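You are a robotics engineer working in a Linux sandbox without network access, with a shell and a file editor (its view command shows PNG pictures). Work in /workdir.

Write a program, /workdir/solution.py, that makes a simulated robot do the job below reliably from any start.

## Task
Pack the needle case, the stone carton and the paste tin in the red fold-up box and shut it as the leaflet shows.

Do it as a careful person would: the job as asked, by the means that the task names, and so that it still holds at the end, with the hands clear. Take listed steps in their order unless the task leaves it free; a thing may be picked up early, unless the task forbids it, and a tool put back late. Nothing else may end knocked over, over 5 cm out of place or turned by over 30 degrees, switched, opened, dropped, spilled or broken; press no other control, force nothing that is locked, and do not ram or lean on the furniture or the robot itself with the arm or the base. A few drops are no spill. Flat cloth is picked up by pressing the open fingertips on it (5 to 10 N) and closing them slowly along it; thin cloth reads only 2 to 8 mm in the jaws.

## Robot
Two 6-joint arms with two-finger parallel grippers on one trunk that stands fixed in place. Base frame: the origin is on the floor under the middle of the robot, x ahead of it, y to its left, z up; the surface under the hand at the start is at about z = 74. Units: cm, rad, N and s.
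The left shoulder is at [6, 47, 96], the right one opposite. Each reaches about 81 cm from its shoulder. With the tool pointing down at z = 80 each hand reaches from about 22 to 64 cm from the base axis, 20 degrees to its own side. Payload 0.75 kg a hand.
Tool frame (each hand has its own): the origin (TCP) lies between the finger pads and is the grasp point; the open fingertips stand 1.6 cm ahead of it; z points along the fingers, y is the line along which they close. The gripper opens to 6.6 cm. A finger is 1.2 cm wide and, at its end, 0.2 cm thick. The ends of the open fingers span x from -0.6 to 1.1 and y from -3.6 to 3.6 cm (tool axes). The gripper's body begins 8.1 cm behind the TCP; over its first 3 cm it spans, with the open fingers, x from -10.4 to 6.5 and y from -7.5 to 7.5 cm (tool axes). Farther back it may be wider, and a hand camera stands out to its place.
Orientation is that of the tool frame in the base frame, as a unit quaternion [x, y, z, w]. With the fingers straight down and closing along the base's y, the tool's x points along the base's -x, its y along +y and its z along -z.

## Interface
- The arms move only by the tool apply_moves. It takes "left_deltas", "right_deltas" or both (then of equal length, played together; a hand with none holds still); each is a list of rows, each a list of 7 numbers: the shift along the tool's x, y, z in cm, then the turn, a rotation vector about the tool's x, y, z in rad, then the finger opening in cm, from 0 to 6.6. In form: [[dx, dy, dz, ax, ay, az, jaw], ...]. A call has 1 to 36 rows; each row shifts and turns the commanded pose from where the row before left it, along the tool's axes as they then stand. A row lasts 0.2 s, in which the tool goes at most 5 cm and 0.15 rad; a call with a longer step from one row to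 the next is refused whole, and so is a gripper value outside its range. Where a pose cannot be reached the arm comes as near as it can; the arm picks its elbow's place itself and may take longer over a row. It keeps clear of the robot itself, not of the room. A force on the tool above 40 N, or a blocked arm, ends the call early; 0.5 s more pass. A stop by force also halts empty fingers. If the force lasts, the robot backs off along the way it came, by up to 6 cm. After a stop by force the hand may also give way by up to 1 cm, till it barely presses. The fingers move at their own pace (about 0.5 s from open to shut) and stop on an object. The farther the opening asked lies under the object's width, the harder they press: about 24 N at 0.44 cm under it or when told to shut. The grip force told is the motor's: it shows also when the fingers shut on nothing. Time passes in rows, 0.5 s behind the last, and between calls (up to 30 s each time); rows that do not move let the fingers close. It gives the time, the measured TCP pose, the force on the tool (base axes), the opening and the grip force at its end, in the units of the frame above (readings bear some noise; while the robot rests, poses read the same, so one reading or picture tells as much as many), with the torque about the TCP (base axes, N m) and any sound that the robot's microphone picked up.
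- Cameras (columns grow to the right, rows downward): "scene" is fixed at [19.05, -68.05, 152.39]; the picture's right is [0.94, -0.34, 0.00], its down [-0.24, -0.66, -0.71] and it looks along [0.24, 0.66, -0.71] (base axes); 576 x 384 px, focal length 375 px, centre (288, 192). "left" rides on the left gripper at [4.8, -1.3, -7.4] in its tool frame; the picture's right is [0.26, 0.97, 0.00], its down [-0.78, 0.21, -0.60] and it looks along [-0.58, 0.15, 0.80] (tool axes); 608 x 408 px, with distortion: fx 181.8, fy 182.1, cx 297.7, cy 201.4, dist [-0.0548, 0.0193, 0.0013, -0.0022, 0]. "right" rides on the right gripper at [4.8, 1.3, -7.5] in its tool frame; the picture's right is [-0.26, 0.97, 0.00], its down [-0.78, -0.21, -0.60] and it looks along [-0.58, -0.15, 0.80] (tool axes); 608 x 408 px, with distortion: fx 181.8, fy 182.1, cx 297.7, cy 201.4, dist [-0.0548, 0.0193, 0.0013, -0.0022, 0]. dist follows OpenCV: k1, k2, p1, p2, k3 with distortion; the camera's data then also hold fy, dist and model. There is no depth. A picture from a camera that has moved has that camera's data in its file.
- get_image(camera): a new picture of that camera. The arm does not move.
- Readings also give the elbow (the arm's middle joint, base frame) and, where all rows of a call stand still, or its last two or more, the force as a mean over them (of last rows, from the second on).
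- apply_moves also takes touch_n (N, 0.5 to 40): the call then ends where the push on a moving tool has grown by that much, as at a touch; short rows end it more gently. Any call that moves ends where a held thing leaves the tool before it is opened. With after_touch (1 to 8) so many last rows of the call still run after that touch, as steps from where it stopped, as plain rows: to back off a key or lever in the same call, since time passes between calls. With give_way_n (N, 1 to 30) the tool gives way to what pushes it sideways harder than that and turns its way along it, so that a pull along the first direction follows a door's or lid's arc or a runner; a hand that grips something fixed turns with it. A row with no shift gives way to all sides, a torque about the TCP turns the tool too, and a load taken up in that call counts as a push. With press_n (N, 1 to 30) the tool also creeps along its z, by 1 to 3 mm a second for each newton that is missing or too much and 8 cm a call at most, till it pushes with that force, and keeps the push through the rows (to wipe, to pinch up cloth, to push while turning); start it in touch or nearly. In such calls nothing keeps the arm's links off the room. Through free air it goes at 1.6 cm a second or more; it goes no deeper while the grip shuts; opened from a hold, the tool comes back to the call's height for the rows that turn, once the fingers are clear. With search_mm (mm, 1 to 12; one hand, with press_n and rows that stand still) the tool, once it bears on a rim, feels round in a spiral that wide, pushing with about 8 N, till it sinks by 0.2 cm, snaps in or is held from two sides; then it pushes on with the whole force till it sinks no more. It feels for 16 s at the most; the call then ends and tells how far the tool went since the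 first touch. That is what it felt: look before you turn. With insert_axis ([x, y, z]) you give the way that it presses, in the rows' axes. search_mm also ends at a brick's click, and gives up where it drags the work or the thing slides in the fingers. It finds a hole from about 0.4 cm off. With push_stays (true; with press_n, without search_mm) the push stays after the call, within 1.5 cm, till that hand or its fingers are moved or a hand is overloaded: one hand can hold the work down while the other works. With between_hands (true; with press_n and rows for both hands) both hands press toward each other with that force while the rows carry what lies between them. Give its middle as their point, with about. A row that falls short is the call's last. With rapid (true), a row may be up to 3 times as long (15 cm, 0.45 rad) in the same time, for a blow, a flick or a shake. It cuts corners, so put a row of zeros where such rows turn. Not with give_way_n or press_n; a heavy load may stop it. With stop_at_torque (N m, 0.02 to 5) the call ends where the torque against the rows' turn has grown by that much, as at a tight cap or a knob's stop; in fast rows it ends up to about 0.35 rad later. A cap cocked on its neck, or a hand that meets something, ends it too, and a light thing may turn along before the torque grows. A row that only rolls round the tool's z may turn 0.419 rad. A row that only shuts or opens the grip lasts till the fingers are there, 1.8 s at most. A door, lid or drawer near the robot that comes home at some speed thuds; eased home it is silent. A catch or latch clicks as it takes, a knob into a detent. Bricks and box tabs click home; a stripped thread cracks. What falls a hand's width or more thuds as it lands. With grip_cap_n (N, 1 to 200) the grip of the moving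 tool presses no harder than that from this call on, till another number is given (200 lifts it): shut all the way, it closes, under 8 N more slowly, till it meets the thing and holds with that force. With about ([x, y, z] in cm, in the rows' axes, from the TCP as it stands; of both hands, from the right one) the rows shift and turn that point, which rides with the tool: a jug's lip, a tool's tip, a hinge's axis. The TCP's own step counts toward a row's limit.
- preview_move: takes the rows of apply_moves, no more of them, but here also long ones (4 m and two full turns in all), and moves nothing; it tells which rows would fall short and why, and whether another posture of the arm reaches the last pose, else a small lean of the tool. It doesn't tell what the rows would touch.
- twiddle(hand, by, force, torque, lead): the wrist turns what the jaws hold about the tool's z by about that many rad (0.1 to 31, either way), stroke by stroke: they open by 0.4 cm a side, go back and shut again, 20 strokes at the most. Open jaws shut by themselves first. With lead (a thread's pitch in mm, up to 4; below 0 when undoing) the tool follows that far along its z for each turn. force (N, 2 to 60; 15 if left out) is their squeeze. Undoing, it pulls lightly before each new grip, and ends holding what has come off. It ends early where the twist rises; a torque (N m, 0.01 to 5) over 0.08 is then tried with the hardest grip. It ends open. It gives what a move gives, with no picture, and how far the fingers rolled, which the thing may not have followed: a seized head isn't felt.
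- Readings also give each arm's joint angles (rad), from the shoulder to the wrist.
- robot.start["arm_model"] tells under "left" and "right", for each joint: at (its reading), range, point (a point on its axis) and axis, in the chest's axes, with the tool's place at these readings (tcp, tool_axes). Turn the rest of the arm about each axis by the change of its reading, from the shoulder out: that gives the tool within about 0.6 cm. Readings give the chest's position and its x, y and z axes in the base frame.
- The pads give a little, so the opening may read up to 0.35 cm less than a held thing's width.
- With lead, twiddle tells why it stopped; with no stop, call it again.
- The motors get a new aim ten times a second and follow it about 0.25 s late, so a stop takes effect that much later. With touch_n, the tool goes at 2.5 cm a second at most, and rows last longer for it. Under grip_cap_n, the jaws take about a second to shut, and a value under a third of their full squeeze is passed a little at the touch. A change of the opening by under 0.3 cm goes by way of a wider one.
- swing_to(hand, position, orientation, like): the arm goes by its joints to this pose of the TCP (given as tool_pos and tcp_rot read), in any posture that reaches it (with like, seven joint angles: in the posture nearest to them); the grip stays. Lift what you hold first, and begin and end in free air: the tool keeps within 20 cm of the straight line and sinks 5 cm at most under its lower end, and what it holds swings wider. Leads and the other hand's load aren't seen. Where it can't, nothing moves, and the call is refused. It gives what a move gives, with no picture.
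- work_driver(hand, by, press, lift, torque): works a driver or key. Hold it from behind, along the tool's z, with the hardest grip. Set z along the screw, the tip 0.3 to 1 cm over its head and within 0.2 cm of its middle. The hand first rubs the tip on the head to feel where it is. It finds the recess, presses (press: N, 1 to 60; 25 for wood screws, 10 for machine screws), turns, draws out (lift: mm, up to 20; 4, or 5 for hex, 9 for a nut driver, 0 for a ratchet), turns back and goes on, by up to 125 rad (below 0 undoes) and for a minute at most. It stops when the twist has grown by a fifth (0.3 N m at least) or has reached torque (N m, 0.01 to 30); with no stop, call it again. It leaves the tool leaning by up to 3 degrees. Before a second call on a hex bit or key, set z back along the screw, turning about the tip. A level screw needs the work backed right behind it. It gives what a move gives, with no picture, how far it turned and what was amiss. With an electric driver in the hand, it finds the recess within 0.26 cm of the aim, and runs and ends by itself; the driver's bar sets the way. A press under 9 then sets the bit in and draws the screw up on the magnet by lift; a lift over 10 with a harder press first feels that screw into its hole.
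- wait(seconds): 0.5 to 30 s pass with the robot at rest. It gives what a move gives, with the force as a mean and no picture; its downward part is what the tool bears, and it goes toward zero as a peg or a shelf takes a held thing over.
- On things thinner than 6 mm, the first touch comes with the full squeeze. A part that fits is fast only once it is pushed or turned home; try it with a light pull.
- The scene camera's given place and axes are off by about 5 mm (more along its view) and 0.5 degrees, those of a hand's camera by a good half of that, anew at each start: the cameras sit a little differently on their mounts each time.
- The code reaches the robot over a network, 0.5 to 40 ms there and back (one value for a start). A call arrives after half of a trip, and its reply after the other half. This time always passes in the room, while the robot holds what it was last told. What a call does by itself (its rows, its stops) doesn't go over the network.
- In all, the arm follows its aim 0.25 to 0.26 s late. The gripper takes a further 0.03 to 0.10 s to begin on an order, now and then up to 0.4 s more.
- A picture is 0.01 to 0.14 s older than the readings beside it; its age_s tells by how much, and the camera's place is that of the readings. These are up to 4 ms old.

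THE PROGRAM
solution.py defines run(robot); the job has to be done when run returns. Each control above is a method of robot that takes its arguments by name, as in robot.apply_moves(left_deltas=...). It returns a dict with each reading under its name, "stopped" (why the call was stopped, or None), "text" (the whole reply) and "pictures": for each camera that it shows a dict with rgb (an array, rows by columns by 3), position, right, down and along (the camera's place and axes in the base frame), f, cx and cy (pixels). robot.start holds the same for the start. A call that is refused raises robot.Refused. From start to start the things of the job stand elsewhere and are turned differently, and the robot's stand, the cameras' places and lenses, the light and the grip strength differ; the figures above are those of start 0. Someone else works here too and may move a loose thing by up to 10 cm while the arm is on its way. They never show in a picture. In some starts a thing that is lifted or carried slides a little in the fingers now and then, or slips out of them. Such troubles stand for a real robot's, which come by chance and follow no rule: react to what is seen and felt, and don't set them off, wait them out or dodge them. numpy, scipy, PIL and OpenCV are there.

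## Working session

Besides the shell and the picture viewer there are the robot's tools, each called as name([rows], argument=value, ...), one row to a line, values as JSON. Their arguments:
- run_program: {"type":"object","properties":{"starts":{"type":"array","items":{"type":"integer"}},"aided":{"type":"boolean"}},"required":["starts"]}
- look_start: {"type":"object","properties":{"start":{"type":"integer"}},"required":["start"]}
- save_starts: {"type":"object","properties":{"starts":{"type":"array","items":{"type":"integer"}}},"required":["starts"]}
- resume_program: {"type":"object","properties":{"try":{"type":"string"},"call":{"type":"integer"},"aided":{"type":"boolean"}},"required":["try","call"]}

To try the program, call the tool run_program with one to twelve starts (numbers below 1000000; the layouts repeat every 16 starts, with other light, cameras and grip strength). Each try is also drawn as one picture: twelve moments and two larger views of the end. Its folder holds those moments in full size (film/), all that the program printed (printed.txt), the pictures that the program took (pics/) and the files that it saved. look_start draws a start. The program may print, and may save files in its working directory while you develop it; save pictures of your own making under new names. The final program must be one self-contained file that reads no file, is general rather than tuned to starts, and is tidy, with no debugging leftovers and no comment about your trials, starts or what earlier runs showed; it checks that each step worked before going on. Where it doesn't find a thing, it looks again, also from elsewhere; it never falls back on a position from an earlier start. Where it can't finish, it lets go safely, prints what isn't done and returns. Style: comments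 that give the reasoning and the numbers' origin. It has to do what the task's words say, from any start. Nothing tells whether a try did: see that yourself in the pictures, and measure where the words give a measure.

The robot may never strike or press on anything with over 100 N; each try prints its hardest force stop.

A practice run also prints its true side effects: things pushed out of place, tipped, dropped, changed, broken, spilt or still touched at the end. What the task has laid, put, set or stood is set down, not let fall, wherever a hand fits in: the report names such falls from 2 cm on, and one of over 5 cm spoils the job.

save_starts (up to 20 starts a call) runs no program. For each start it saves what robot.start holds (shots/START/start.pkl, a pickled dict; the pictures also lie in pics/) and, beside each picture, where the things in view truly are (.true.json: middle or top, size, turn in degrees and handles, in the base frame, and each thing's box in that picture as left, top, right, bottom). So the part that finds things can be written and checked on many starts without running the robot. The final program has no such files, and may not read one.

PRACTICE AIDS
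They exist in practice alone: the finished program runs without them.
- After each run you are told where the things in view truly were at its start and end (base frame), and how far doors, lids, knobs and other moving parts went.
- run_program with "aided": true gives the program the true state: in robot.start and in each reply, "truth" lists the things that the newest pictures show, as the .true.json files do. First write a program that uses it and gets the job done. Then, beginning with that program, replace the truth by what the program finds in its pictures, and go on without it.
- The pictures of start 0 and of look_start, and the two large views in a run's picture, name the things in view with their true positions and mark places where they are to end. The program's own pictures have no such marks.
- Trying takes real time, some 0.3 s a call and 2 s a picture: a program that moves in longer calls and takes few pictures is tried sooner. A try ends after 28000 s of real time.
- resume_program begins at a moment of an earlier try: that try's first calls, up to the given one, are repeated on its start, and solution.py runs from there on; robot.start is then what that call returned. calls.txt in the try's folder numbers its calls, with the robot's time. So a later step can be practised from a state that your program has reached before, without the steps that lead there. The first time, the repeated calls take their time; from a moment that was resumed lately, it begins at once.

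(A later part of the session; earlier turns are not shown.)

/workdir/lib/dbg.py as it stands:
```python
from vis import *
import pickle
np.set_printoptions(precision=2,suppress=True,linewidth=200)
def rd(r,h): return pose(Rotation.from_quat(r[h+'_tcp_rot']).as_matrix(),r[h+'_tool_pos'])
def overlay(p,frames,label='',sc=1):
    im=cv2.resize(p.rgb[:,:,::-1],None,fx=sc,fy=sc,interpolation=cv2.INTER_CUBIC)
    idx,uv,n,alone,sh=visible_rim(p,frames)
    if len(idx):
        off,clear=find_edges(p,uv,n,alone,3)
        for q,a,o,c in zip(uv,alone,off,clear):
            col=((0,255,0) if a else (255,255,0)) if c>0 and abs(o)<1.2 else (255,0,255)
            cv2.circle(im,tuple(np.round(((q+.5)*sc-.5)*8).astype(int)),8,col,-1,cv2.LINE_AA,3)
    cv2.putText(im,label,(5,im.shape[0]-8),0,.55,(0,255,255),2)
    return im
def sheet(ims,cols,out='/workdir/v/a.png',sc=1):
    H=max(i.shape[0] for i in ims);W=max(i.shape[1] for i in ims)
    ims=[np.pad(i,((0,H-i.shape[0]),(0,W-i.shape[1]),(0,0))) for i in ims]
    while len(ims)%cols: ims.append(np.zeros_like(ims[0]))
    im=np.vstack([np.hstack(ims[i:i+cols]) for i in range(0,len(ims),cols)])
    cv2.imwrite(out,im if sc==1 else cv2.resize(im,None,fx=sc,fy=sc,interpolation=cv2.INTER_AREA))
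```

```bash
cd /workdir; cat lib/arm.py; cat lib/dev.py
```

```text
from vis import *

OPEN = 6.6
TIP = vec(0.38, 0.0, 1.6)       # middle of the fingertips' end in the tool frame


STIFFNESS = vec(250, 250, 300, 70, 80, 20)       # N m per rad of each joint


class Stuck(Exception):
    """A step cannot be done; the text says which."""


class Arm:
    """One arm. `goal` and `actual` are true tool poses; `aim` is the pose that the motors are told."""

    def __init__(self, name, side, readings):
        self.name, self.side, self.kin = name, side, Kinematics(side)
        self.offsets = np.zeros(6)
        axes = np.array([[0.26 * side, 0.966, 0], [-0.776, 0.208 * side, -0.595], [-0.575, 0.154 * side, 0.804]]).T
        u, _, vt = np.linalg.svd(axes)
        self.mount = pose(u @ vt, (4.83, -1.29 * side, -7.44))
        self.jaw = OPEN
        self.bias, self.push = np.zeros(6), np.zeros(3)
        self.read(readings)
        self.start_from_readings()

    def read(self, readings):
        self.joints = np.delete(readings[self.name + "_joint angles"], 2)
        self.width = readings[self.name + "_grip_width"]
        self.force = np.array(readings.get(self.name + "_mean force", readings[self.name + "_wrist_force"]))

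    def start_from_readings(self):
        self.goal = self.actual
        self.heading, self.push = np.zeros(6), np.zeros(3)
        self.lead = self.friction(self.joints, self.heading)
        self.aim = self.kin.forward(self.joints + self.lead)

    @property
    def actual(self):
        return self.kin.forward(self.joints + self.offsets)

    @property
    def camera(self):
        return self.actual @ self.mount

    def motor_joints(self, T):
        q = self.kin.solve(T)
        return None if q is None else q - self.offsets

    def margin(self, T):
        """How far (rad) the nearest joint stays from its end at the true pose T; below 0 if out of reach."""
        q = self.motor_joints(T)
        return -1.0 if q is None else float(min((q - self.kin.LOW).min(), (self.kin.HIGH - q).min(),
                                                q[2] - self.kin.CRANK - 0.12, q[4] - 0.03))

    def friction(self, q, heading):
        """By how much each joint's aim has to lead for the joint to move in the sense `heading`."""
        wrist = self.kin.links(q)[2][3] - self.kin.shoulder
        r = np.hypot(wrist[0], wrist[1])
        rising = vec(0.22, 0.0, 0.15, 0.3, 0.5, 0.35)
        falling = vec(-0.3, -0.4 - 0.047 * r, -0.4 - 0.012 * r, -0.25, -0.2, -0.4)
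        return np.radians((rising + falling) / 2 + heading * (rising - falling) / 2)

    def rows(self, points):
        rows, before = [], self.motor_joints(self.goal)
        for T, jaw, push in points:
            q = self.motor_joints(T)
            if q is None:
                raise Stuck(f"the {self.name} hand cannot reach {np.round(T[:3, 3], 1)}")
            self.heading = np.clip(self.heading + (q - before) / np.radians(0.1), -1, 1)
            J = self.kin.jacobian(q)[:3].T / 100
            self.heading = np.clip(self.heading + (J @ (push - self.push)) / STIFFNESS / np.radians(0.1), -1, 1)
            wanted = self.friction(q, self.heading) + self.bias + J @ push / STIFFNESS
            self.lead = self.lead + np.clip(wanted - self.lead, -0.03, 0.03)
            aim = self.kin.forward(np.clip(q + self.lead, self.kin.LOW + 0.003, self.kin.HIGH - 0.003))
            distance, angle = gap(self.aim, aim)
            aim = blend(self.aim, aim, min(1.0, 4.9 / (distance + 1e-9), 0.148 / (angle + 1e-9)))
            step = inverse(self.aim) @ aim
            rows.append([float(v) for v in (*step[:3, 3], *turn_vector(step[:3, :3]), jaw)])
            self.aim, self.goal, self.jaw, self.push, before = aim, T, jaw, push, q
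        return rows


class Robot:
    def __init__(self, link):
        self.link = link
        self.left, self.right = Arm("left", 1, link.start), Arm("right", -1, link.start)
        self.arms = (self.left, self.right)
        self.heard = ""

    def note(self, reply):
        for arm in self.arms:
            arm.read(reply)
        self.heard += " ".join(line for line in reply["text"].split("\n") if "sound" in line or "heard" in line)
        return reply

    def picture(self, name):
        return Picture(self.link.get_image(camera=name)["pictures"][name])

    def swing(self, arm, T):
        q = arm.motor_joints(T)
        aim = arm.kin.forward(q)
        self.note(self.link.swing_to(hand=arm.name, position=aim[:3, 3].tolist(),
                                     orientation=Rotation.from_matrix(aim[:3, :3]).as_quat().tolist(),
                                     like=np.insert(q, 2, 0).tolist()))
        arm.aim, arm.goal, arm.lead, arm.heading = aim, T, np.zeros(6), np.zeros(6)

    def follow(self, paths, speed=8.0, **options):
        """Play {arm: [pose or (pose, opening) or (pose, opening, push), ...]} at `speed` cm/s."""
        fine = {arm: [] for arm in paths}
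        last = {arm: (arm.goal, arm.jaw, arm.push) for arm in paths}
        for points in zip(*paths.values()):
            points = [p if isinstance(p, tuple) else (p,) for p in points]
            points = {arm: p + last[arm][len(p):] for arm, p in zip(paths, points)}
            n = 1
            for arm in paths:
                distance, angle = gap(last[arm][0], points[arm][0])
                n = max(n, distance / (0.2 * speed), angle / min(0.11, 0.02 * speed),
                        np.linalg.norm(points[arm][2] - last[arm][2]) / 4.0)
            n = int(np.ceil(n - 1e-6))
            for arm in paths:
                (A, _, f), (B, jaw, g) = last[arm], points[arm]
                fine[arm] += [(blend(A, B, s), jaw, f + s * (g - f)) for s in np.arange(1, n + 1) / n]
            last = points
        for i in range(0, len(next(iter(fine.values()))), 36):
            rows = {arm.name + "_deltas": arm.rows(fine[arm][i:i + 36]) for arm in paths}
            reply = self.note(self.link.apply_moves(**rows, **options))
            if reply["stopped"] or "out of reach" in reply["text"]:
                print("STOP", reply["stopped"], [l for l in reply["text"].split("\n") if "reach" in l])
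                for arm in paths:
                    arm.start_from_readings()
                return False
        return True

    def move(self, arm, *points, speed=8.0, **options):
        return self.follow({arm: list(points)}, speed, **options)

    def grip(self, arm, jaw, **options):
        return self.move(arm, (arm.goal, jaw), **options)

    def travel(self, goals, speed=1.0):
        """Go to the poses by the straight way in joint space."""
        ends = {arm: (arm.kin.solve(arm.goal), arm.kin.solve(T)) for arm, T in goals.items()}
        n = int(max(np.abs(b - a).max() for a, b in ends.values()) / 0.05) + 2
        paths = {}
        for arm, (a, b) in ends.items():
            paths[arm] = [arm.kin.forward(a + (b - a) * s) for s in np.linspace(0, 1, n + 1)]
        cost = np.max([[max(gap(p, q)[0] / 3.2, gap(p, q)[1] / 0.1) for p, q in zip(path, path[1:])]
                       for path in paths.values()], axis=0) / speed
        total = np.r_[0, np.cumsum(cost + 1e-6)]
        shares = np.interp(np.linspace(0, total[-1], int(total[-1]) + 2)[1:], total, np.linspace(0, 1, n + 1))
        return self.follow({arm: [arm.kin.forward(a + (b - a) * s) for s in shares] for arm, (a, b) in ends.items()}, 18.0)


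def with_tip(R, point, finger=0, jaw=0.0):
    """Tool pose with the end of a finger's pad (+1, -1; 0 for the middle between them) at `point`."""
    return pose(R, np.asarray(point, float) - R @ (TIP + vec(0, finger * jaw / 2, 0)))
"""Development harness: counts calls, logs, checkpoints, truth."""
import pickle, os, glob, time, copy
from dbg import *
SHORT={'right side':'side+','left side':'side-','right back ear':'back ear+','left back ear':'back ear-','right front ear':'front ear+','left front ear':'front ear-','back wall':'back','front wall':'front','wall top':'top','inner wall':'inner','lid':'lid','lid flap':'flap','right lid wing':'wing+','left lid wing':'wing-'}
class Link:
    def __init__(s,r,n=0):
        s.r=r; s.start=r.start; s.Refused=r.Refused; s.n=n; s.log=[]; s.angles={}; s.box=None; s.things={}; s.robot=None; s.t=r.start.get('t',0); s.pics=[]; s.take(r.start)
    def take(s,rep):
        s.fresh=set()
        for t in rep.get('truth',[]) or []:
            n=t['name']
            if n=='red fold-up box': s.box=t
            elif n[16:] in SHORT: s.angles[SHORT[n[16:]]]=t['now']; s.fresh.add(SHORT[n[16:]])
            else: s.things[n]=t
    def __getattr__(s,name):
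        if name.startswith('__') or name=='r': raise AttributeError(name)
        f=getattr(s.r,name)
        def call(**kw):
            s.n+=1
            rep=f(**kw); s.take(rep); s.t=rep.get('t',s.t); s.last=rep
            if name=='get_image': s.pics.append((s.n,kw['camera'],rep['pictures'][kw['camera']]))
            if s.robot is not None and 't' in rep:
                s.log.append(dict(n=s.n,name=name,kw=kw,text=rep['text'],stopped=rep['stopped'],arms={a.name:dict(aim=a.aim.copy(),goal=a.goal.copy(),heading=a.heading.copy(),bias=a.bias.copy(),offsets=a.offsets.copy(),q=np.delete(rep[a.name+'_joint angles'],2),F=rep.get(a.name+'_mean force',rep[a.name+'_wrist_force'])) for a in s.robot.arms}))
                extra=[l for l in rep['text'].split('\n') if not l.startswith(('left_','right_','t:','chest','left joints','right joints'))]
                if extra: print('   [%d t=%.1f]'%(s.n,s.t),extra)
            return rep
        return call
    def truth(s,label=''):
        if s.box is None: return
        print('  TRUE',label,'#%d t=%.0f'%(s.n,s.t),s.box['centre'],s.box['yaw'],'tilt',s.box['tilt'],{k:(v if k in s.fresh else '(%g)'%v) for k,v in sorted(s.angles.items()) if abs(v)>=1})
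def save(link,name,state):
    rb=link.robot; rb.link=None
    pickle.dump((link.n,link.t,state,link.angles),open(f'ck_{name}.pkl','wb')); rb.link=link
    print('CHECKPOINT',name,'call',link.n,'t',link.t)
def load(r,path):
    n,t,state,angles=pickle.load(open('/workdir/runs/'+path,'rb'))
    link=Link(r,n); link.angles={**angles,**link.angles}
    return link,state
def dump(link):
    pickle.dump(link.log,open('log.pkl','wb'))
def tip(arm,B,finger=0):
    from arm import TIP
    return carry(inverse(B)@arm.actual,TIP+vec(0,finger*arm.width/2,0))
def snap(robot,label,*cams):
    link=robot.link; fresh=set()
    for c in cams:
        p=link.get_image(camera=c)['pictures'][c]; fresh|=link.fresh
        im=p['rgb'][:,:,::-1].copy()
        if c!='scene': im=im[::-1,::-1].copy()
        cv2.putText(im,label,(5,20),0,.6,(0,255,0),2); SNAPS.append(im)
    link.fresh=fresh; link.truth(label)
SNAPS=[]
def finish(link,cols=4,sc=.75):
    if SNAPS: sheet(SNAPS,cols,'/workdir/v/a.png',sc)
    dump(link)
```

```bash
cd /workdir; cat lib/fold.py; cat solution.py
```

```text
from calib import *

NO_PUSH = np.zeros(3)
FLAP_LENGTH = {"side": 4.83, "inner": 4.65, "wing": 4.07, "flap": 3.85}


def raised(T, height):
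    return pose(T[:3, :3], T[:3, 3] + UP * height)


def crease_frame(box, name, along):
    """Frame on the table under a crease: x out across the flat panel, y along the crease, z up."""
    _, point, axis, _ = PANELS[name]
    out = np.cross(UP, axis)
    origin = point * [1, 1, 0] + along * np.abs(axis)
    return box.frame @ pose(np.column_stack([out, np.cross(UP, out), UP]), origin)


def facing(arm, frame, jaw_way):
    """+1 or -1: the sense of tool y along `jaw_way` that turns the camera to the shoulder."""
    x = np.cross(jaw_way, -UP)
    return 1 if x @ (arm.kin.shoulder - frame[:3, 3]) > 0 else -1


def holding_pose(arm, point, tilt=30):
    out = unit((point - arm.kin.shoulder) * [1, 1, 0])
    R = tool_axes(-UP + out * np.tan(np.radians(tilt)), np.cross(UP, out))
    # Tilted, the fingertips bear on their rear corners, which lie lower than their middles.
    return with_tip(R, point + UP * (CARD + 0.52 * np.sin(np.radians(tilt))))


def press(robot, arm, T, force=14):
    robot.move(arm, raised(T, 1), speed=8)
    robot.move(arm, raised(T, 0.15), (raised(T, 0.15), arm.jaw, -UP * force), raised(T, 0.15), speed=4)


def lift(robot, arm, height=7):
    robot.move(arm, (arm.goal, arm.jaw, NO_PUSH), raised(arm.goal, 1), raised(arm.goal, height))


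def drag(robot, arm, box, place, point=(0, 0, 0), tilt=25):
    T = holding_pose(arm, box.at(*point), tilt)
    robot.travel({arm: raised(T, 7)})
    press(robot, arm, T)
    grasp = inverse(box.frame) @ arm.goal
    robot.move(arm, *[lying(*(box.place + s * (place - box.place))) @ grasp for s in np.linspace(0.1, 1, 10)], speed=5)
    lift(robot, arm)
    box.place = np.array(place, float)


def pry(robot, arm, box, name, along, cap=18, force=20, more=6, pull=0.6, top=28, inside=0.8, speed=2):
    import dev
    C = crease_frame(box, name, along)
    out, length = C[:3, 0], FLAP_LENGTH[name.rstrip("+-")]
    sense = facing(arm, C, out)
    shut = length + inside
    wide = min(OPEN, shut + 0.9)

    def P(C, roll, jaw, back=0.0):
        R = about(-C[:3, 1], roll) @ tool_axes(-UP, sense * C[:3, 0])
        return with_tip(R, carry(C, (-inside - back, 0, CARD + 0.15)), -sense, jaw)
    def rep(s): print("  ", s, "in", dev.tip(arm, C, -sense), "out", dev.tip(arm, C, sense), arm.width, arm.force, robot.link.last[arm.name + "_finger_force"])
    level = -np.degrees(0.25 / shut)
    robot.travel({arm: raised(P(C, level, wide), 7)})
    robot.move(arm, (raised(P(C, level, wide), 3), wide), grip_cap_n=cap)
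    look(robot, box, [arm])
    C = crease_frame(box, name, along)
    T = P(C, level, wide)
    robot.move(arm, raised(T, 0.6), T, (T, wide, -UP * force), T, speed=4); rep("down")
    T = P(C, level, shut)
    robot.move(arm, (T, shut - 1.8), T, T, T, T, T); rep("shut")
    for part in np.split(np.linspace(0.1, 1, 9), 3):
        robot.move(arm, *[(P(C, level + s * (top - level), shut, pull * s), arm.jaw, -UP * (force + more * s)) for s in part], speed=speed); rep(part[-1])
        dev.snap(robot, name + " pried", arm.name)
    T = arm.goal
    robot.move(arm, (raised(T, 0.3), arm.jaw, NO_PUSH))
    robot.move(arm, (raised(T, 0.6), OPEN), raised(T, 0.6), raised(P(C, top / 2, shut, pull), 3), raised(P(C, 0, shut), 6), grip_cap_n=200)
    box.angles[name] = 12
    look(robot, box, [arm], {name: 8})
    print("seen", box.place, box.angles[name])


def sweep(robot, arm, box, name, along, angle, lean=0, tilt=20, wait=12):
    C = crease_frame(box, name, along)
    out, length = C[:3, 0], FLAP_LENGTH[name.rstrip("+-")]
    sense = facing(arm, C, out)
    away = C[:3, 1] * np.sign(C[:3, 1] @ (C[:3, 3] - arm.kin.shoulder))
    R = tool_axes(-UP - out * np.tan(np.radians(lean)) + away * np.tan(np.radians(tilt)), sense * out)

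    def P(x, z):
        return with_tip(R, carry(C, (x, 0, z)), sense, OPEN)
    first = box.angles[name]
    edge = length * np.cos(np.radians(first))
    low = 0.5 + 0.5 * np.sin(np.radians(tilt))
    robot.travel({arm: P(edge + 0.8, 7)})
    robot.move(arm, P(edge + 0.8, 2), speed=8)
    way = [P(edge + 0.8, low)]
    for a in np.linspace(first, angle, 20):
        x, z = (length - 0.5) * np.cos(np.radians(a)), (length - 0.5) * np.sin(np.radians(a))
        below = np.interp(a, [first, 60, 100], [z - low, 1.6, 0.6])
        way.append(P(x * np.interp(a, [60, 100], [1, 0.88]), max(low, z - below) if a < 100 else 0.15 + 0.88 * z))
    robot.move(arm, *way, speed=4)
    robot.note(robot.link.wait(seconds=wait))
    import dev; dev.snap(robot, name + " swept", arm.name)
    robot.move(arm, *way[:-10:-1], P(2, 7), speed=6)
    box.angles[name] = 0.58 * angle
    look(robot, box, [arm], {name: 10})
    print("seen", box.place, box.angles[name])
import sys; sys.path.insert(0,'/workdir/lib')
from fold import *
import dev
def run(r):
    link,(robot,box)=dev.load(r,'006_start9/ck_cal.pkl'); robot.link=link; link.robot=robot
    L,R=robot.arms
    drag(robot,L,box,vec(38,8,180),(0,-3,0))
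    look(robot,box,[L]);print(box.place);link.truth('dragged')
    dev.save(link,'drag',(robot,box))
    pry(robot,L,box,'side+',-5);link.truth()
    pry(robot,L,box,'side-',-5);link.truth()
    pry(robot,L,box,'inner',0,inside=1.1);link.truth()
    robot.travel({L:parked(L)})
    pry(robot,R,box,'wing+',23,cap=14,force=20,more=6);link.truth()
    pry(robot,R,box,'wing-',23,cap=22,force=20,more=6);link.truth()
    pry(robot,R,box,'flap',0,cap=18,force=20,more=6,pull=0);link.truth()
    dev.save(link,'pried',(robot,box))
    dev.finish(link,6,.5)
```

```bash
cd /workdir; cat lib/vis.py; cat lib/calib.py; cat lib/dbg.py
```

```text
from kin import *


class Picture:
    """One picture, freed of lens distortion; `place` is the camera's pose in the base frame."""

    def __init__(self, data):
        axes = np.column_stack([data["right"], data["down"], data["along"]])
        u, _, vt = np.linalg.svd(axes)
        self.place = pose(u @ vt, data["position"])
        self.focal = vec(data["f"], data.get("fy", data["f"]))
        self.centre = vec(data["cx"], data["cy"]) - 0.5
        self.rgb = np.ascontiguousarray(data["rgb"])
        if "dist" in data:
            lens = np.array([[self.focal[0], 0, self.centre[0]], [0, self.focal[1], self.centre[1]], [0, 0, 1]])
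            self.rgb = cv2.undistort(self.rgb, lens, np.asarray(data["dist"], float))
        self.size = vec(self.rgb.shape[1], self.rgb.shape[0])
        smooth = cv2.GaussianBlur(self.rgb.astype(np.float32), (0, 0), 0.6)
        r, g, b = cv2.split(smooth)
        white = np.percentile(g, 90)
        self.red = np.clip(((r - np.maximum(g, b)) / (r + 0.12 * white) - 0.16) / 0.18, 0, 1)
        self.light = np.clip((g / white - 0.22) / 0.15, 0, 1) * (1 - self.red)
        self.green = g / white
        self.shade = np.log(r + 0.1 * white)

    def pixels(self, points):
        """Pixels of points that are given in the camera's frame."""
        return points[..., :2] / np.maximum(points[..., 2:], 1e-3) * self.focal + self.centre

    def project(self, points, place=None):
        return self.pixels(carry(inverse(self.place if place is None else place), points))

    def rays(self, pixels):
        """Directions in the camera's frame, one unit deep."""
        pixels = np.asarray(pixels, float).reshape(-1, 2)
        return np.column_stack([(pixels - self.centre) / self.focal, np.ones(len(pixels))])

    def on_level(self, pixels, z, place=None):
        place = self.place if place is None else place
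        rays = self.rays(pixels) @ place[:3, :3].T
        return place[:3, 3] + rays * ((z - place[2, 3]) / rays[:, 2])[:, None]

    def inside(self, pixels, border=3):
        return np.all((pixels > border) & (pixels < self.size - 1 - border), axis=-1)


def sample(image, pixels):
    pixels = pixels.astype(np.float32)
    return cv2.remap(image, pixels[..., 0], pixels[..., 1], cv2.INTER_LINEAR)


# The blank in its own frame: x across, y from the front wall to the lid, z up from the table.
CARD = 0.3
SIDE_X, WALL_Y, EAR_Y, WALL = 9.14, 8.66, 8.31, 4.8
TOP_Y, INNER_Y, LID_Y, FLAP_Y, WING_X = -13.45, -14.15, 13.47, 29.75, 8.68


def _both_halves(half):
    return half + [(-x, y) for x, y in reversed(half)]


def _panels():
    panels = {
        "base": (None, (0, 0), (1, 0), _both_halves([(SIDE_X, -WALL_Y), (SIDE_X, WALL_Y)])),
        "front": ("base", (0, -WALL_Y), (-1, 0), _both_halves([(9.15, TOP_Y), (9.15, -WALL_Y)])),
        "top": ("front", (0, TOP_Y), (-1, 0), _both_halves([(9.0, INNER_Y), (9.0, TOP_Y)])),
        "inner": ("top", (0, INNER_Y), (-1, 0), _both_halves(
            [(3.3, -18.8), (3.5, -19.1), (6.7, -19.1), (6.9, -18.8), (8.6, -18.8), (8.8, INNER_Y)])),
        "back": ("base", (0, WALL_Y), (1, 0), _both_halves([(9.1, WALL_Y), (9.1, LID_Y)])),
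        "lid": ("back", (0, LID_Y), (1, 0), _both_halves([(WING_X, LID_Y), (WING_X, FLAP_Y)])),
        "flap": ("lid", (0, FLAP_Y), (1, 0), _both_halves([(8.2, FLAP_Y), (7.05, 33.6)])),
    }
    for s, sign in ((1, "+"), (-1, "-")):
        def half(points):
            return [(s * x, y) for x, y in points][::s]
        panels["side" + sign] = ("base", (s * SIDE_X, 0), (0, -s), half(
            [(SIDE_X, -EAR_Y), (13.97, -EAR_Y), (13.97, EAR_Y), (SIDE_X, EAR_Y)]))
        panels["front ear" + sign] = ("side" + sign, (0, -EAR_Y), (-1, 0), half(
            [(9.45, -14.2), (12.8, -14.2), (13.8, -12.3), (13.8, -EAR_Y), (9.45, -EAR_Y)]))
        panels["back ear" + sign] = ("side" + sign, (0, EAR_Y), (1, 0), half(
            [(9.45, EAR_Y), (13.8, EAR_Y), (13.8, 11.9), (12.7, 13.8), (9.45, 13.8)]))
        panels["wing" + sign] = ("lid", (s * WING_X, 0), (0, -s), half(
            [(WING_X, 14.0), (9.9, 14.6), (11.2, 16.0), (12.75, 18.5), (12.75, 27.5), (WING_X, 28.9)]))
    return {name: (parent, vec(*point, CARD / 2), vec(*axis, 0), np.array(outline, float))
            for name, (parent, point, axis, outline) in panels.items()}


PANELS = _panels()
HINGES = [name for name in PANELS if name != "base"]


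def panel_poses(angles):
    """Where each panel's flat coordinates lie in the box's frame."""
    poses = {"base": np.eye(4)}
    for name in HINGES:
        parent, point, axis, _ = PANELS[name]
        poses[name] = poses[parent] @ hinged(point, axis, angles.get(name, 0.0))
    return poses


def lying(x, y, yaw):
    return pose(about(UP, yaw), (x, y, TABLE_Z))


NAMES = list(PANELS)
SLOTS = [np.array([(a, -8.12), (b, -8.12), (b, -7.76), (a, -7.76)])[::-1] for a, b in ((3.3, 6.9), (-6.9, -3.3))]
GRID, CORNER = 0.02, vec(-15, -20)


def _flat_map():
    """The blank as a raster of panel numbers, for quick ray tests."""
    labels = np.full((int(55 / GRID), int(30 / GRID)), 255, np.uint8)
    shapes = [(i, PANELS[name][3]) for i, name in enumerate(NAMES)] + [(255, slot) for slot in SLOTS]
    for number, outline in shapes:
        cv2.fillPoly(labels, [np.round((outline - CORNER) / GRID).astype(np.int32)], number)
    return labels


def _rim_points(step=0.5):
    """Points along both faces' outlines: panel number, place, direction and outward normal."""
    rows = []
    shapes = [(i, PANELS[name][3]) for i, name in enumerate(NAMES)] + [(0, slot) for slot in SLOTS]
    for number, outline in shapes:
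        for a, b in zip(outline, np.roll(outline, -1, 0)):
            n = int(np.ceil(np.linalg.norm(b - a) / step))
            t = unit(b - a)
            for share in (np.arange(n) + 0.5) / n:
                rows += [[number, *(a + share * (b - a)), z, *t, 0, t[1], -t[0], 0] for z in (0, CARD)]
    rows = np.array(rows)
    return rows[:, 0].astype(int), rows[:, 1:4], rows[:, 4:7], rows[:, 7:10]


FLAT_MAP = _flat_map()
RIM_PANEL, RIM_POINT, RIM_ALONG, RIM_OUT = _rim_points()


def cast(frames, rays):
    """First panel on each ray and its depth; `frames` are the panels' poses in the camera's frame."""
    first, depth = np.full(len(rays), -1), np.full(len(rays), np.inf)
    for number, T in enumerate(frames):
        eye, d = -T[:3, 3] @ T[:3, :3], rays @ T[:3, :3]
        for z in (0.0, CARD / 2, CARD):
            t = (z - eye[2]) / np.where(np.abs(d[:, 2]) < 1e-9, 1e-9, d[:, 2])
            cell = np.clip((eye[:2] + t[:, None] * d[:, :2] - CORNER) / GRID + 0.5, 0,
                           vec(*FLAT_MAP.shape[::-1]) - 1).astype(int)
            hit = (FLAT_MAP[cell[:, 1], cell[:, 0]] == number) & (t > 0) & (t < depth)
            first[hit], depth[hit] = number, t[hit]
    return first, depth


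def frames_of(box_in_camera, angles):
    poses = panel_poses(angles)
    return np.array([box_in_camera @ poses[name] for name in NAMES])


def placed(frames, panel, points):
    return np.einsum("nij,nj->ni", frames[panel, :3, :3], points) + frames[panel, :3, 3]


def visible_rim(picture, frames):
    """Rim points that make an edge in the picture, their outward normals, and which stand against no card."""
    P = placed(frames, RIM_PANEL, RIM_POINT)
    uv = picture.pixels(P)
    keep = np.flatnonzero((P[:, 2] > 1.5) & picture.inside(uv))
    P, uv, panel = P[keep], uv[keep], RIM_PANEL[keep]
    along = picture.pixels(placed(frames, panel, RIM_POINT[keep] + 0.05 * RIM_ALONG[keep])) - uv
    length = np.linalg.norm(along, axis=1) + 1e-9
    normal = np.column_stack([along[:, 1], -along[:, 0]]) / length[:, None]
    # Outward is away from the middle of the card's thickness, a little way in from the rim.
    core = RIM_POINT[keep] * [1, 1, 0] + [0, 0, CARD / 2] - CARD / 2 * RIM_OUT[keep]
    core = picture.pixels(placed(frames, panel, core)) - uv
    normal *= -np.sign(np.sum(core * normal, axis=1))[:, None]
    _, own = cast(frames, picture.rays(uv - 0.3 * normal))
    beyond, depth = cast(frames, picture.rays(uv + 1.2 * normal))
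    seen = np.abs(own - P[:, 2]) < 0.25 + 0.03 * P[:, 2]
    alone = beyond < 0
    facing = np.abs(np.sum(frames[panel, :3, 2] * frames[beyond, :3, 2], axis=1))
    against = ~alone & (beyond != panel) & (facing < 0.9) & (depth > P[:, 2] + 0.8)
    good = seen & (alone | against)
    # Far stretches of the rim crowd into few pixels and count for less.
    return keep[good], uv[good], normal[good], alone[good], np.minimum(1, 10 * length[good] / 4)


def find_edges(picture, uv, normal, alone, reach):
    """How far along each normal the picture's edge lies, and how clear it is (0 to 1)."""
    steps = np.arange(-reach - 3, reach + 4, dtype=float)
    line = uv[:, None] + steps[None, :, None] * normal[:, None]
    red, light = sample(picture.red, line), sample(picture.light, line)
    green, shade = sample(picture.green, line), sample(picture.shade, line)
    n = len(steps)
    inner, middle, outer = slice(0, n - 4), slice(2, n - 2), slice(4, n)
    rise = (green[:, 3:n - 1] - green[:, 1:n - 3])
    free = np.maximum(rise, 0) * red[:, inner] * np.maximum(light[:, outer], light[:, 3:n - 1]) / 0.2
    step = np.abs(shade[:, 3:n - 1] - shade[:, 1:n - 3]) * red[:, inner] * red[:, middle] * red[:, outer] / 0.12
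    strength = np.where(alone[:, None], free, step)
    peaks = (strength[:, 1:-1] >= strength[:, :-2]) & (strength[:, 1:-1] >= strength[:, 2:])
    offsets = steps[3:n - 3]
    score = np.minimum(strength[:, 1:-1], 1) * peaks * (1 - 0.5 * (offsets / (reach + 1)) ** 2)
    best = np.argmax(score, axis=1)
    rows = np.arange(len(uv))
    curve = np.where(alone[:, None], rise, step)
    a, b, c = (curve[rows, best + k] for k in range(3))
    fine = np.clip(0.5 * (a - c) / np.minimum(a - 2 * b + c, -1e-6), -0.7, 0.7)
    clear = np.minimum(strength[rows, best + 1], 1) * peaks[rows, best]
    return offsets[best] + fine, np.where(clear > 0.3, clear, 0)


def fit_edges(pictures, frames_for, start, spread, reaches=(24, 16, 10, 6, 4, 3, 2), prior=None):
    """Fit the numbers x so that the box's rim, as frames_for(x) places it, lies on the pictures' edges."""
    x = np.array(start, float)
    spread = np.asarray(spread, float)
    prior = x.copy() if prior is None else np.asarray(prior, float)
    weight_of_prior = np.diag(spread ** -2.0) if spread.ndim == 1 else np.linalg.inv(spread)
    H, matched = weight_of_prior, 0.0
    for reach in reaches:
        now = frames_for(x)
        moved = [frames_for(x + 1e-3 * e) for e in np.eye(len(x))]
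        J, miss, weight = [np.zeros((0, len(x)))], [np.zeros(0)], [np.zeros(0)]
        for k, picture in enumerate(pictures):
            index, uv, normal, alone, share = visible_rim(picture, now[k])
            if len(index) == 0:
                continue
            offset, clear = find_edges(picture, uv, normal, alone, reach)
            shifts = [picture.pixels(placed(m[k], RIM_PANEL[index], RIM_POINT[index])) - uv for m in moved]
            J.append(np.einsum("pni,ni->np", np.array(shifts), normal) / 1e-3)
            miss.append(offset)
            weight.append(clear * share * np.where(alone, 1.0, 0.4))
        J, miss, weight = np.vstack(J), np.concatenate(miss), np.concatenate(weight)
        scale = max(0.7, reach / 3.5)
        change = np.zeros(len(x))
        for _ in range(5):
            rest = miss - J @ change
            # Neighbouring points err alike, so each counts as if it were 2.5 times less sure.
            w = weight / (1 + (rest / scale) ** 2) ** 1.5 / (2.5 * scale) ** 2
            H = J.T @ (w[:, None] * J) + weight_of_prior
            change = np.linalg.solve(H, J.T @ (w * miss) + weight_of_prior @ (prior - x))
        x += change
        matched = float(np.sum(weight * np.exp(-0.5 * (miss - J @ change) ** 2)))
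    return x, np.linalg.inv(H), matched
from arm import *
from scipy.optimize import least_squares


def nudged(T, x):
    """T shifted by x[:3] (cm) and turned by x[3:] (degrees) along its own axes."""
    return T @ pose(turn(np.radians(x[3:6])), x[:3])


def difference(A, B):
    D = inverse(A) @ B
    return np.r_[D[:3, 3], np.degrees(turn_vector(D[:3, :3]))]


def top_view(picture, image, z, place=None, cell=0.5):
    """`image` as seen from above on the level z; rows run along x from 0, columns along y from -70."""
    x, y = np.meshgrid(np.arange(0, 90, cell), np.arange(-70, 70, cell), indexing="ij")
    P = carry(inverse(picture.place if place is None else place), np.stack([x, y, np.full_like(x, z)], -1))
    return sample(image, np.where(P[..., 2:] > 1, np.clip(picture.pixels(P), -9, 9999), -9))


def find_flat_blank(views):
    """Best place (x, y, yaw) of the flat blank in [(picture, place), ...] and the share of it that shows red."""
    red = sum(top_view(p, p.red, TABLE_Z + CARD, place) for p, place in views)
    light = sum(top_view(p, p.light, TABLE_Z + CARD, place) for p, place in views)
    evidence = np.pad((red - light) / np.maximum(1, red + light), 76).astype(np.float32)
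    best = (-np.inf,)
    for yaw in range(0, 360, 4):
        shape = np.zeros((153, 153), np.uint8)
        for _, _, _, outline in PANELS.values():
            corners = outline @ about(UP, yaw)[:2, :2].T / 0.5 + 76
            cv2.fillPoly(shape, [np.round(corners[:, ::-1] * 8).astype(np.int32)], 1, shift=3)
        template = 2.0 * shape - cv2.dilate(shape, np.ones((9, 9), np.uint8))
        score = cv2.matchTemplate(evidence, template.astype(np.float32), cv2.TM_CCORR)
        i, j = np.unravel_index(np.argmax(score), score.shape)
        if score[i, j] > best[0]:
            seen = np.sum(np.maximum(evidence[i:i + 153, j:j + 153], 0) * shape) / shape.sum()
            best = (score[i, j], vec(0.5 * i, 0.5 * j - 70, yaw), seen)
    return best[1:]


def camera_over_blank(picture, guess, doubt):
    """The camera's pose in the flat blank's frame, its covariance and the number of matched rim points."""
    def frames_for(x):
        return [frames_of(inverse(nudged(guess, x)), {})]
    starts = [np.zeros(6)]
    if doubt > 1:
        starts += [np.r_[0, 0, 0, a, b, c] for a in (-6, 0, 6) for b in (-6, 0, 6) for c in (-5, 5)]
    spread = [2, 2, 2, 6, 6, 6]
    fits = [fit_edges([picture], frames_for, x, spread, (24, 16, 10, 6, 3), prior=np.zeros(6)) for x in starts]
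    x = max(fits, key=lambda fit: fit[2])[0]
    x, covariance, matched = fit_edges([picture], frames_for, x, spread, (4, 3, 2), prior=np.zeros(6))
    return nudged(guess, x), covariance, matched


def finger_corners(arm):
    """Per open finger: a point up its front edge, the tip's two corners and a point up its back edge."""
    return [np.array([(1.1, y * (1.22 if y * arm.side < 0 else 1.21), 0.3), (0.89, y, 1.6),
                      (-0.14, y, 1.6), (-0.84, y * 1.075, 0.3)]) for y in (-3.3, 3.3)]


def see_fingertips(arm, pictures):
    """Pixels of the four tip corners. The fingers are what stays dark in all pictures of the hand's camera."""
    bright = np.percentile([np.exp(p.shade) for p in pictures], 75, axis=0).astype(np.float32)
    shifts = np.array([(a, b) for a in range(-22, 23) for b in range(-22, 23)], float)
    steps = np.arange(-5, 5.01, 0.25)

    def along_edges(corners):
        for a, b in zip(corners, corners[1:]):
            normal = unit(vec(b[1] - a[1], a[0] - b[0]))
            normal *= np.sign(((a + b) / 2 - corners.mean(axis=0)) @ normal)
            yield a + np.linspace(0.18, 0.85, 12)[:, None] * (b - a), normal

    found = []
    for finger in finger_corners(arm):
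        corners = pictures[0].project(finger, arm.mount)
        score = sum(np.minimum(np.log(sample(bright, P + shifts[:, None] + 2.5 * n) /
                                      sample(bright, P + shifts[:, None] - 2.5 * n)), 0.8).sum(axis=1)
                    for P, n in along_edges(corners))
        corners = corners + shifts[np.argmax(score)]
        for _ in range(3):
            lines = []
            for P, n in along_edges(corners):
                profile = sample(bright, P[:, None] + steps[None, :, None] * n)
                rise = profile[:, 6:] - profile[:, :-6]
                rise = np.maximum(rise - 0.5 * rise.max(axis=1, keepdims=True), 0)
                edge = P + ((rise @ steps[3:-3]) / (rise.sum(axis=1) + 1e-9))[:, None] * n
                dx, dy, x, y = cv2.fitLine(edge.astype(np.float32), cv2.DIST_HUBER, 0, 0.01, 0.01).ravel()
                lines.append(vec(dy, -dx, dx * y - dy * x))
            for k in (0, 1):
                crossing = np.cross(lines[k], lines[k + 1])
                corners[[3 * k, 1 + k]] += crossing[:2] / crossing[2] - corners[1 + k]
        found.append(corners[1:3])
    return np.vstack(found)


def solve_calibration(arms, sightings, tips, blank):
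    """Joint offsets, camera mounts and the blank's place from {arm: [(joints, camera in blank, covariance)]}."""
    def misses(x):
        box, out = lying(*x[:3]), [(x[:3] - blank) / [1, 1, 0.7]]
        for arm, own in zip(arms, x[3:].reshape(-1, 12)):
            mount = nudged(arm.mount, own[6:])
            out.append(own / [1.5, 1.5, 1.5, 5, 3, 5, 0.25, 0.25, 0.25, 0.4, 0.4, 0.4])
            for joints, camera, covariance in sightings[arm]:
                d = difference(camera, inverse(box) @ arm.kin.forward(joints + np.radians(own[:6])) @ mount)
                out.append(np.linalg.solve(np.linalg.cholesky(covariance + np.diag([0.06] * 3 + [0.2] * 3) ** 2), d))
            if arm in tips:
                picture, pixels = tips[arm]
                out.append((picture.project(np.vstack([f[1:3] for f in finger_corners(arm)]), mount) - pixels).ravel() / 0.7)
        return np.concatenate(out)
    fit = least_squares(misses, np.r_[blank, np.zeros(12 * len(arms))], loss="soft_l1", f_scale=2.0)
    return fit.x[:3], fit.x[3:].reshape(-1, 12), fit.fun


def viewpoints(arm, middle):
    """Reachable poses that show the blank from well apart in all three wrist joints."""
    out = unit((middle - arm.kin.shoulder) * [1, 1, 0])
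    across = np.cross(UP, out)
    poses = []
    for swerve, roll, height, tilt in ((0, 0, 24, 15), (28, -55, 20, 20), (-25, 10, 17, 32), (-20, 75, 22, 10), (10, -110, 15, 30), (5, 30, 13, 10)):
        along = unit(-UP + out * np.tan(np.radians(tilt)) + across * arm.side * np.tan(np.radians(swerve)))
        R = tool_axes(along, across) @ about(UP, roll * arm.side)
        gaze = R @ vec(-0.12, 0, 1)
        T = pose(R, middle + gaze * height / gaze[2])
        for _ in range(40):
            if arm.margin(T) > 0.2 and T[0, 3] > 27:
                poses.append(T)
                break
            T = pose(R, T[:3, 3] + (vec(1, 0, 0) if T[0, 3] <= 27 else -out))
    return poses


def parked(arm):
    return pose(tool_axes(-UP, vec(0.6 * arm.side, 1, 0)), (34, 38 * arm.side, 100))


def calibrate(robot, log=None):
    for arm in robot.arms:
        robot.swing(arm, parked(arm))
    scene = robot.picture("scene")
    blank, seen = find_flat_blank([(scene, scene.place)])
    blank = fit_edges([scene], lambda x: [frames_of(inverse(scene.place) @ lying(*x), {})], blank, [2, 2, 4], (8, 5, 3))[0]
    sightings, tips = {arm: [] for arm in robot.arms}, {}
    for arm in robot.arms:
        pictures, own, seen_at = [], np.zeros(12), blank
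        for T in viewpoints(arm, carry(lying(*blank), (0, 3, 0))):
            robot.travel({arm: T})
            picture = robot.picture(arm.name)
            guess = inverse(lying(*seen_at)) @ arm.kin.forward(arm.joints + np.radians(own[:6])) @ nudged(arm.mount, own[6:])
            camera, covariance, matched = camera_over_blank(picture, guess, 2 if len(pictures) < 2 else 0)
            print(arm.name, round(matched), difference(guess, camera))
            if log is not None:
                log.append((picture, frames_of(inverse(camera), {})))
            pictures.append(picture)
            sightings[arm].append((arm.joints, camera, covariance))
            seen_at, (own,), _ = solve_calibration([arm], sightings, {}, blank)
        tips[arm] = pictures[0], see_fingertips(arm, pictures)
        robot.travel({arm: parked(arm)})
    blank, found, misses = solve_calibration(robot.arms, sightings, tips, blank)
    for arm, own in zip(robot.arms, found):
        motor = arm.motor_joints(arm.goal)
        arm.offsets, arm.mount = np.radians(own[:6]), nudged(arm.mount, own[6:])
        arm.goal = arm.kin.forward(motor + arm.offsets)
    guess = inverse(lying(*blank)) @ scene.place
    robot.scene_place = lying(*blank) @ nudged(guess, fit_edges(
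        [scene], lambda x: [frames_of(inverse(nudged(guess, x)), {})], np.zeros(6), [0.7, 0.7, 1.2, 0.6, 0.6, 0.6], (8, 5, 3, 2))[0])
    print(blank, found, np.sqrt(np.mean(misses ** 2)), np.abs(misses).max())
    return blank


class Box:
    """What is known of the box: its place (x, y, yaw) and the angle of each crease."""

    def __init__(self, place):
        self.place, self.angles = np.array(place, float), dict.fromkeys(HINGES, 0.0)

    @property
    def frame(self):
        return lying(*self.place)

    def at(self, *point):
        return carry(self.frame, point)

    def way(self, *direction):
        return self.frame[:3, :3] @ np.array(direction, float)

    def on(self, panel, *point):
        return carry(self.frame @ panel_poses(self.angles)[panel], point)


def look(robot, box, cameras, loose={}, slide=1.0, log=None):
    """Fit the box's place and the creases in `loose` ({name: spread in degrees}) to new pictures."""
    pictures = [robot.picture(getattr(c, "name", c)) for c in cameras]
    places = [robot.scene_place if c == "scene" else c.camera for c in cameras]
    names = list(loose)

    def frames_for(x):
        panels = frames_of(lying(*x[:3]), {**box.angles, **dict(zip(names, x[3:]))})
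        return [inverse(nudged(place, own)) @ panels for place, own in zip(places, x[3 + len(names):].reshape(-1, 6))]
    start = np.r_[box.place, [box.angles[n] for n in names], np.zeros(6 * len(places))]
    spread = np.r_[slide, slide, 3 * slide, list(loose.values()), ([0.05] * 3 + [0.3] * 3) * len(places)]
    x, covariance, matched = fit_edges(pictures, frames_for, start, spread)
    box.place = x[:3]
    box.angles.update(zip(names, x[3:]))
    if log is not None:
        log += zip(pictures, frames_for(x))
    return matched
from vis import *
import pickle
np.set_printoptions(precision=2,suppress=True,linewidth=200)
def rd(r,h): return pose(Rotation.from_quat(r[h+'_tcp_rot']).as_matrix(),r[h+'_tool_pos'])
def overlay(p,frames,label='',sc=1):
    im=cv2.resize(p.rgb[:,:,::-1],None,fx=sc,fy=sc,interpolation=cv2.INTER_CUBIC)
    idx,uv,n,alone,sh=visible_rim(p,frames)
    if len(idx):
        off,clear=find_edges(p,uv,n,alone,3)
        for q,a,o,c in zip(uv,alone,off,clear):
            col=((0,255,0) if a else (255,255,0)) if c>0 and abs(o)<1.2 else (255,0,255)
            cv2.circle(im,tuple(np.round(((q+.5)*sc-.5)*8).astype(int)),8,col,-1,cv2.LINE_AA,3)
    cv2.putText(im,label,(5,im.shape[0]-8),0,.55,(0,255,255),2)
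    return im
def sheet(ims,cols,out='/workdir/v/a.png',sc=1):
    H=max(i.shape[0] for i in ims);W=max(i.shape[1] for i in ims)
    ims=[np.pad(i,((0,H-i.shape[0]),(0,W-i.shape[1]),(0,0))) for i in ims]
    while len(ims)%cols: ims.append(np.zeros_like(ims[0]))
    im=np.vstack([np.hstack(ims[i:i+cols]) for i in range(0,len(ims),cols)])
    cv2.imwrite(out,im if sc==1 else cv2.resize(im,None,fx=sc,fy=sc,interpolation=cv2.INTER_AREA))
```

```bash
cd /workdir; cat runs/018_start9/printed.txt | cut -c1-260 | head -90; ls start0/pics v
```

```text
[ 39.33   8.42 182.1 ]
  TRUE dragged #36 t=81 [39.2, 7.9, 74.1] -179.0 tilt 0 {}
CHECKPOINT drag call 36 t 81.2
   down in [-0.82 -0.56  0.26] out [ 5.78 -0.53 -0.02] 6.6 [-2.7  1.6 26.1] 0.0
   shut in [-0.71 -0.49  0.31] out [ 4.79 -0.5   0.08] 5.51 [-4.58  6.94 22.13] 16.1
   0.325 in [-0.7  -0.49  0.31] out [ 4.7  -0.49  1.07] 5.45 [-7.6  9.4 25.7] 16.0
  TRUE side+ pried #43 t=92 [39.2, 7.9, 74.1] -179.0 tilt 0 {'side+': 12.4}
   0.6625 in [-0.48 -0.44  0.28] out [ 3.08 -0.45  1.41] 3.73 [-4.6  7.4 23. ] 0.0
  TRUE side+ pried #45 t=94 [39.1, 7.9, 74.1] -178.0 tilt 0 {'side+': 3.4}
   1.0 in [-0.52 -0.39  0.38] out [ 2.67 -0.38  2.06] 3.6 [-8.   8.3 26.5] 0.0
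  TRUE side+ pried #47 t=96 [39.1, 7.9, 74.1] -178.0 tilt 0 {'side+': 3.4}
seen [ 39.42   8.24 182.38] 5.31619589057521
  TRUE  #50 t=100 [39.2, 7.8, 74.2] -178.0 tilt 0 {'side+': 3.4}
   down in [-0.72  0.25  0.35] out [5.75 0.3  0.07] 6.47 [-7.1  3.  28.8] 0.1
   shut in [-0.2   0.28  0.36] out [4.28 0.31 0.15] 4.49 [ 2.83 -0.93  9.79] 9.8
   0.325 in [-0.3   0.33  0.34] out [4.12 0.36 0.91] 4.46 [12.7 -6.9 15.1] 16.0
  TRUE side- pried #57 t=110 [38.7, 7.7, 74.1] -177.0 tilt 0 {'side+': 3.5, 'side-': 10.7}
   0.6625 in [-0.61  0.4   0.41] out [3.64 0.46 1.75] 4.46 [11.9 -6.  15.3] 16.1
  TRUE side- pried #59 t=112 [38.5, 7.7, 74.1] -177.0 tilt 0 {'side+': 3.5, 'side-': 20.7}
   1.0 in [-0.82  0.53  0.46] out [3.15 0.6  2.51] 4.46 [11.2 -5.8 16. ] 15.6
  TRUE side- pried #61 t=113 [38.3, 7.7, 74.1] -177.0 tilt 0 {'side+': 3.5, 'side-': 30.3}
seen [ 38.35   8.13 183.91] 11.24052969025248
  TRUE  #64 t=118 [38.2, 7.7, 74.1] -177.0 tilt 0 {'side+': 3.5, 'side-': 9.5}
   down in [-0.89  0.12  0.29] out [5.71 0.12 0.03] 6.6 [ 4.2 -3.2 24.4] 0.1
   shut in [-0.62  0.17  0.28] out [4.86 0.19 0.1 ] 5.48 [-5.48  7.3  23.99] 16.2
   0.325 in [-0.63  0.09  0.33] out [4.77 0.11 1.07] 5.45 [-8. 10. 26.] 16.4
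  TRUE inner pried #71 t=129 [38.1, 7.9, 74.1] -176.0 tilt 0 {'inner': 6.1, 'side+': 3.5, 'side-': 9.5, 'top': 6.2}
   0.6625 in [-0.69  0.08  0.32] out [4.42 0.09 2.01] 5.38 [-9.8 13.5 29.2] 16.2
  TRUE inner pried #73 t=131 [38.2, 7.9, 74.2] -177.0 tilt 0 {'inner': 12.6, 'side+': 3.5, 'side-': 9.5, 'top': 11.7}
   1.0 in [-0.71 -0.03  0.37] out [ 3.79 -0.01  2.81] 5.12 [-8.9 16.4 30.7] 13.5
  TRUE inner pried #75 t=133 [38.2, 7.7, 74.1] -177.0 tilt 0 {'inner': 21.7, 'side+': 3.5, 'side-': 9.5, 'top': 13.5}
seen [ 38.57   7.09 184.04] 5.877877600141588
  TRUE  #78 t=137 [38.3, 6.7, 74.2] -177.0 tilt 0 {'inner': 4.7, 'side+': 3.5, 'side-': 9.5}
   down in [-0.83  0.06  0.4 ] out [4.97 0.08 0.11] 5.81 [ 3.9  1.4 32.9] 0.1
   shut in [-0.59  0.08  0.37] out [4.23 0.1  0.18] 4.82 [-7.11 -3.81 22.82] 12.2
   0.325 in [-0.57 -0.    0.35] out [4.14 0.03 0.98] 4.75 [-11.3  -6.4  26. ] 11.8
  TRUE wing+ pried #86 t=150 [38.2, 6.7, 74.2] -177.0 tilt 0 {'inner': 4.7, 'side+': 3.5, 'side-': 9.5, 'wing+': 12.8}
   0.6625 in [-0.45  0.05  0.37] out [2.35 0.06 1.25] 2.94 [-4.6 -3.6 22.5] 0.1
  TRUE wing+ pried #88 t=152 [38.1, 6.7, 74.2] -177.0 tilt 0 {'inner': 4.7, 'side+': 3.5, 'side-': 9.5}
   1.0 in [-0.45  0.07  0.39] out [2.06 0.07 1.71] 2.84 [-6.8 -4.8 22.5] 0.1
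  TRUE wing+ pried #90 t=154 [38.1, 6.7, 74.2] -177.0 tilt 0 {'inner': 4.7, 'side+': 3.5, 'side-': 9.5}
seen [ 38.41   6.9  183.73] 14.30077262052228
  TRUE  #93 t=158 [38.2, 6.7, 74.2] -177.0 tilt 0 {'inner': 4.7, 'side+': 3.5, 'side-': 9.5}
   down in [-0.93 -0.32  0.43] out [ 4.67 -0.33  0.08] 5.61 [-13.   -9.7  31.7] 0.1
   shut in [ 0.08 -0.35  0.34] out [ 3.34 -0.38  0.17] 3.27 [10.8   4.54  9.39] 8.0
   0.325 in [ 0.05 -0.41  0.4 ] out [ 2.93 -0.42  0.75] 2.9 [11.6  7.  12.2] 0.0
  TRUE wing- pried #100 t=169 [37.9, 6.9, 74.2] -178.0 tilt 0 {'inner': 4.7, 'side+': 3.5, 'side-': 9.5}
   0.6625 in [-0.34 -0.45  0.44] out [ 2.4  -0.47  1.28] 2.87 [10.1  5.7 14.1] 0.1
  TRUE wing- pried #102 t=170 [37.7, 6.8, 74.2] -178.0 tilt 0 {'inner': 4.7, 'side+': 3.5, 'side-': 9.5}
   1.0 in [-0.67 -0.49  0.46] out [ 1.86 -0.52  1.76] 2.84 [10.3  6.2 13.7] 0.1
  TRUE wing- pried #104 t=172 [37.4, 6.7, 74.2] -178.0 tilt 0 {'inner': 4.7, 'side+': 3.5, 'side-': 9.5}
seen [ 37.52   7.11 182.17] 13.897039056735832
  TRUE  #107 t=176 [37.3, 6.8, 74.2] -178.0 tilt 0 {'inner': 4.7, 'side+': '(3.5)', 'side-': 9.5}
   down in [-0.58 -0.11  0.41] out [ 4.99 -0.11  0.11] 5.58 [-0.9  0.3 26.5] 0.1
   shut in [-0.18 -0.08  0.36] out [ 4.08 -0.1   0.17] 4.26 [-4.78 -9.21 24.37] 15.7
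   0.325 in [-0.19 -0.07  0.41] out [ 4.   -0.09  0.95] 4.22 [-6.4 -9.1 24.2] 15.7
  TRUE flap pried #114 t=188 [37.4, 6.6, 74.2] -178.0 tilt 0 {'flap': 11.3, 'inner': 4.7, 'side+': '(3.5)', 'side-': 9.5}
   0.6625 in [-0.2  -0.05  0.4 ] out [ 3.76 -0.07  1.68] 4.16 [ -8.5 -10.8  29. ] 16.0
  TRUE flap pried #116 t=190 [37.4, 6.6, 74.2] -178.0 tilt 0 {'flap': 22.8, 'inner': 4.7, 'side+': '(3.5)', 'side-': 9.5}
   1.0 in [-0.01 -0.02  0.39] out [ 2.33 -0.03  1.62] 2.64 [-5.  -5.  24.6] 0.0
  TRUE flap pried #118 t=192 [37.4, 6.4, 74.2] -178.0 tilt 0 {'flap': 7.1, 'inner': 4.7, 'side+': 3.5, 'side-': 9.5}
seen [ 37.68   6.53 182.08] 8.735051210202583
  TRUE  #121 t=196 [37.4, 6.4, 74.2] -178.0 tilt 0 {'flap': 7.1, 'inner': 4.7, 'side+': '(3.5)', 'side-': 9.5}
CHECKPOINT pried call 121 t 196.1
start0/pics:
000_left.json
000_left.png
000_right.json
000_right.png
000_scene.json
000_scene.png

v:
a.png
b.png
r0.png
s0.png
```

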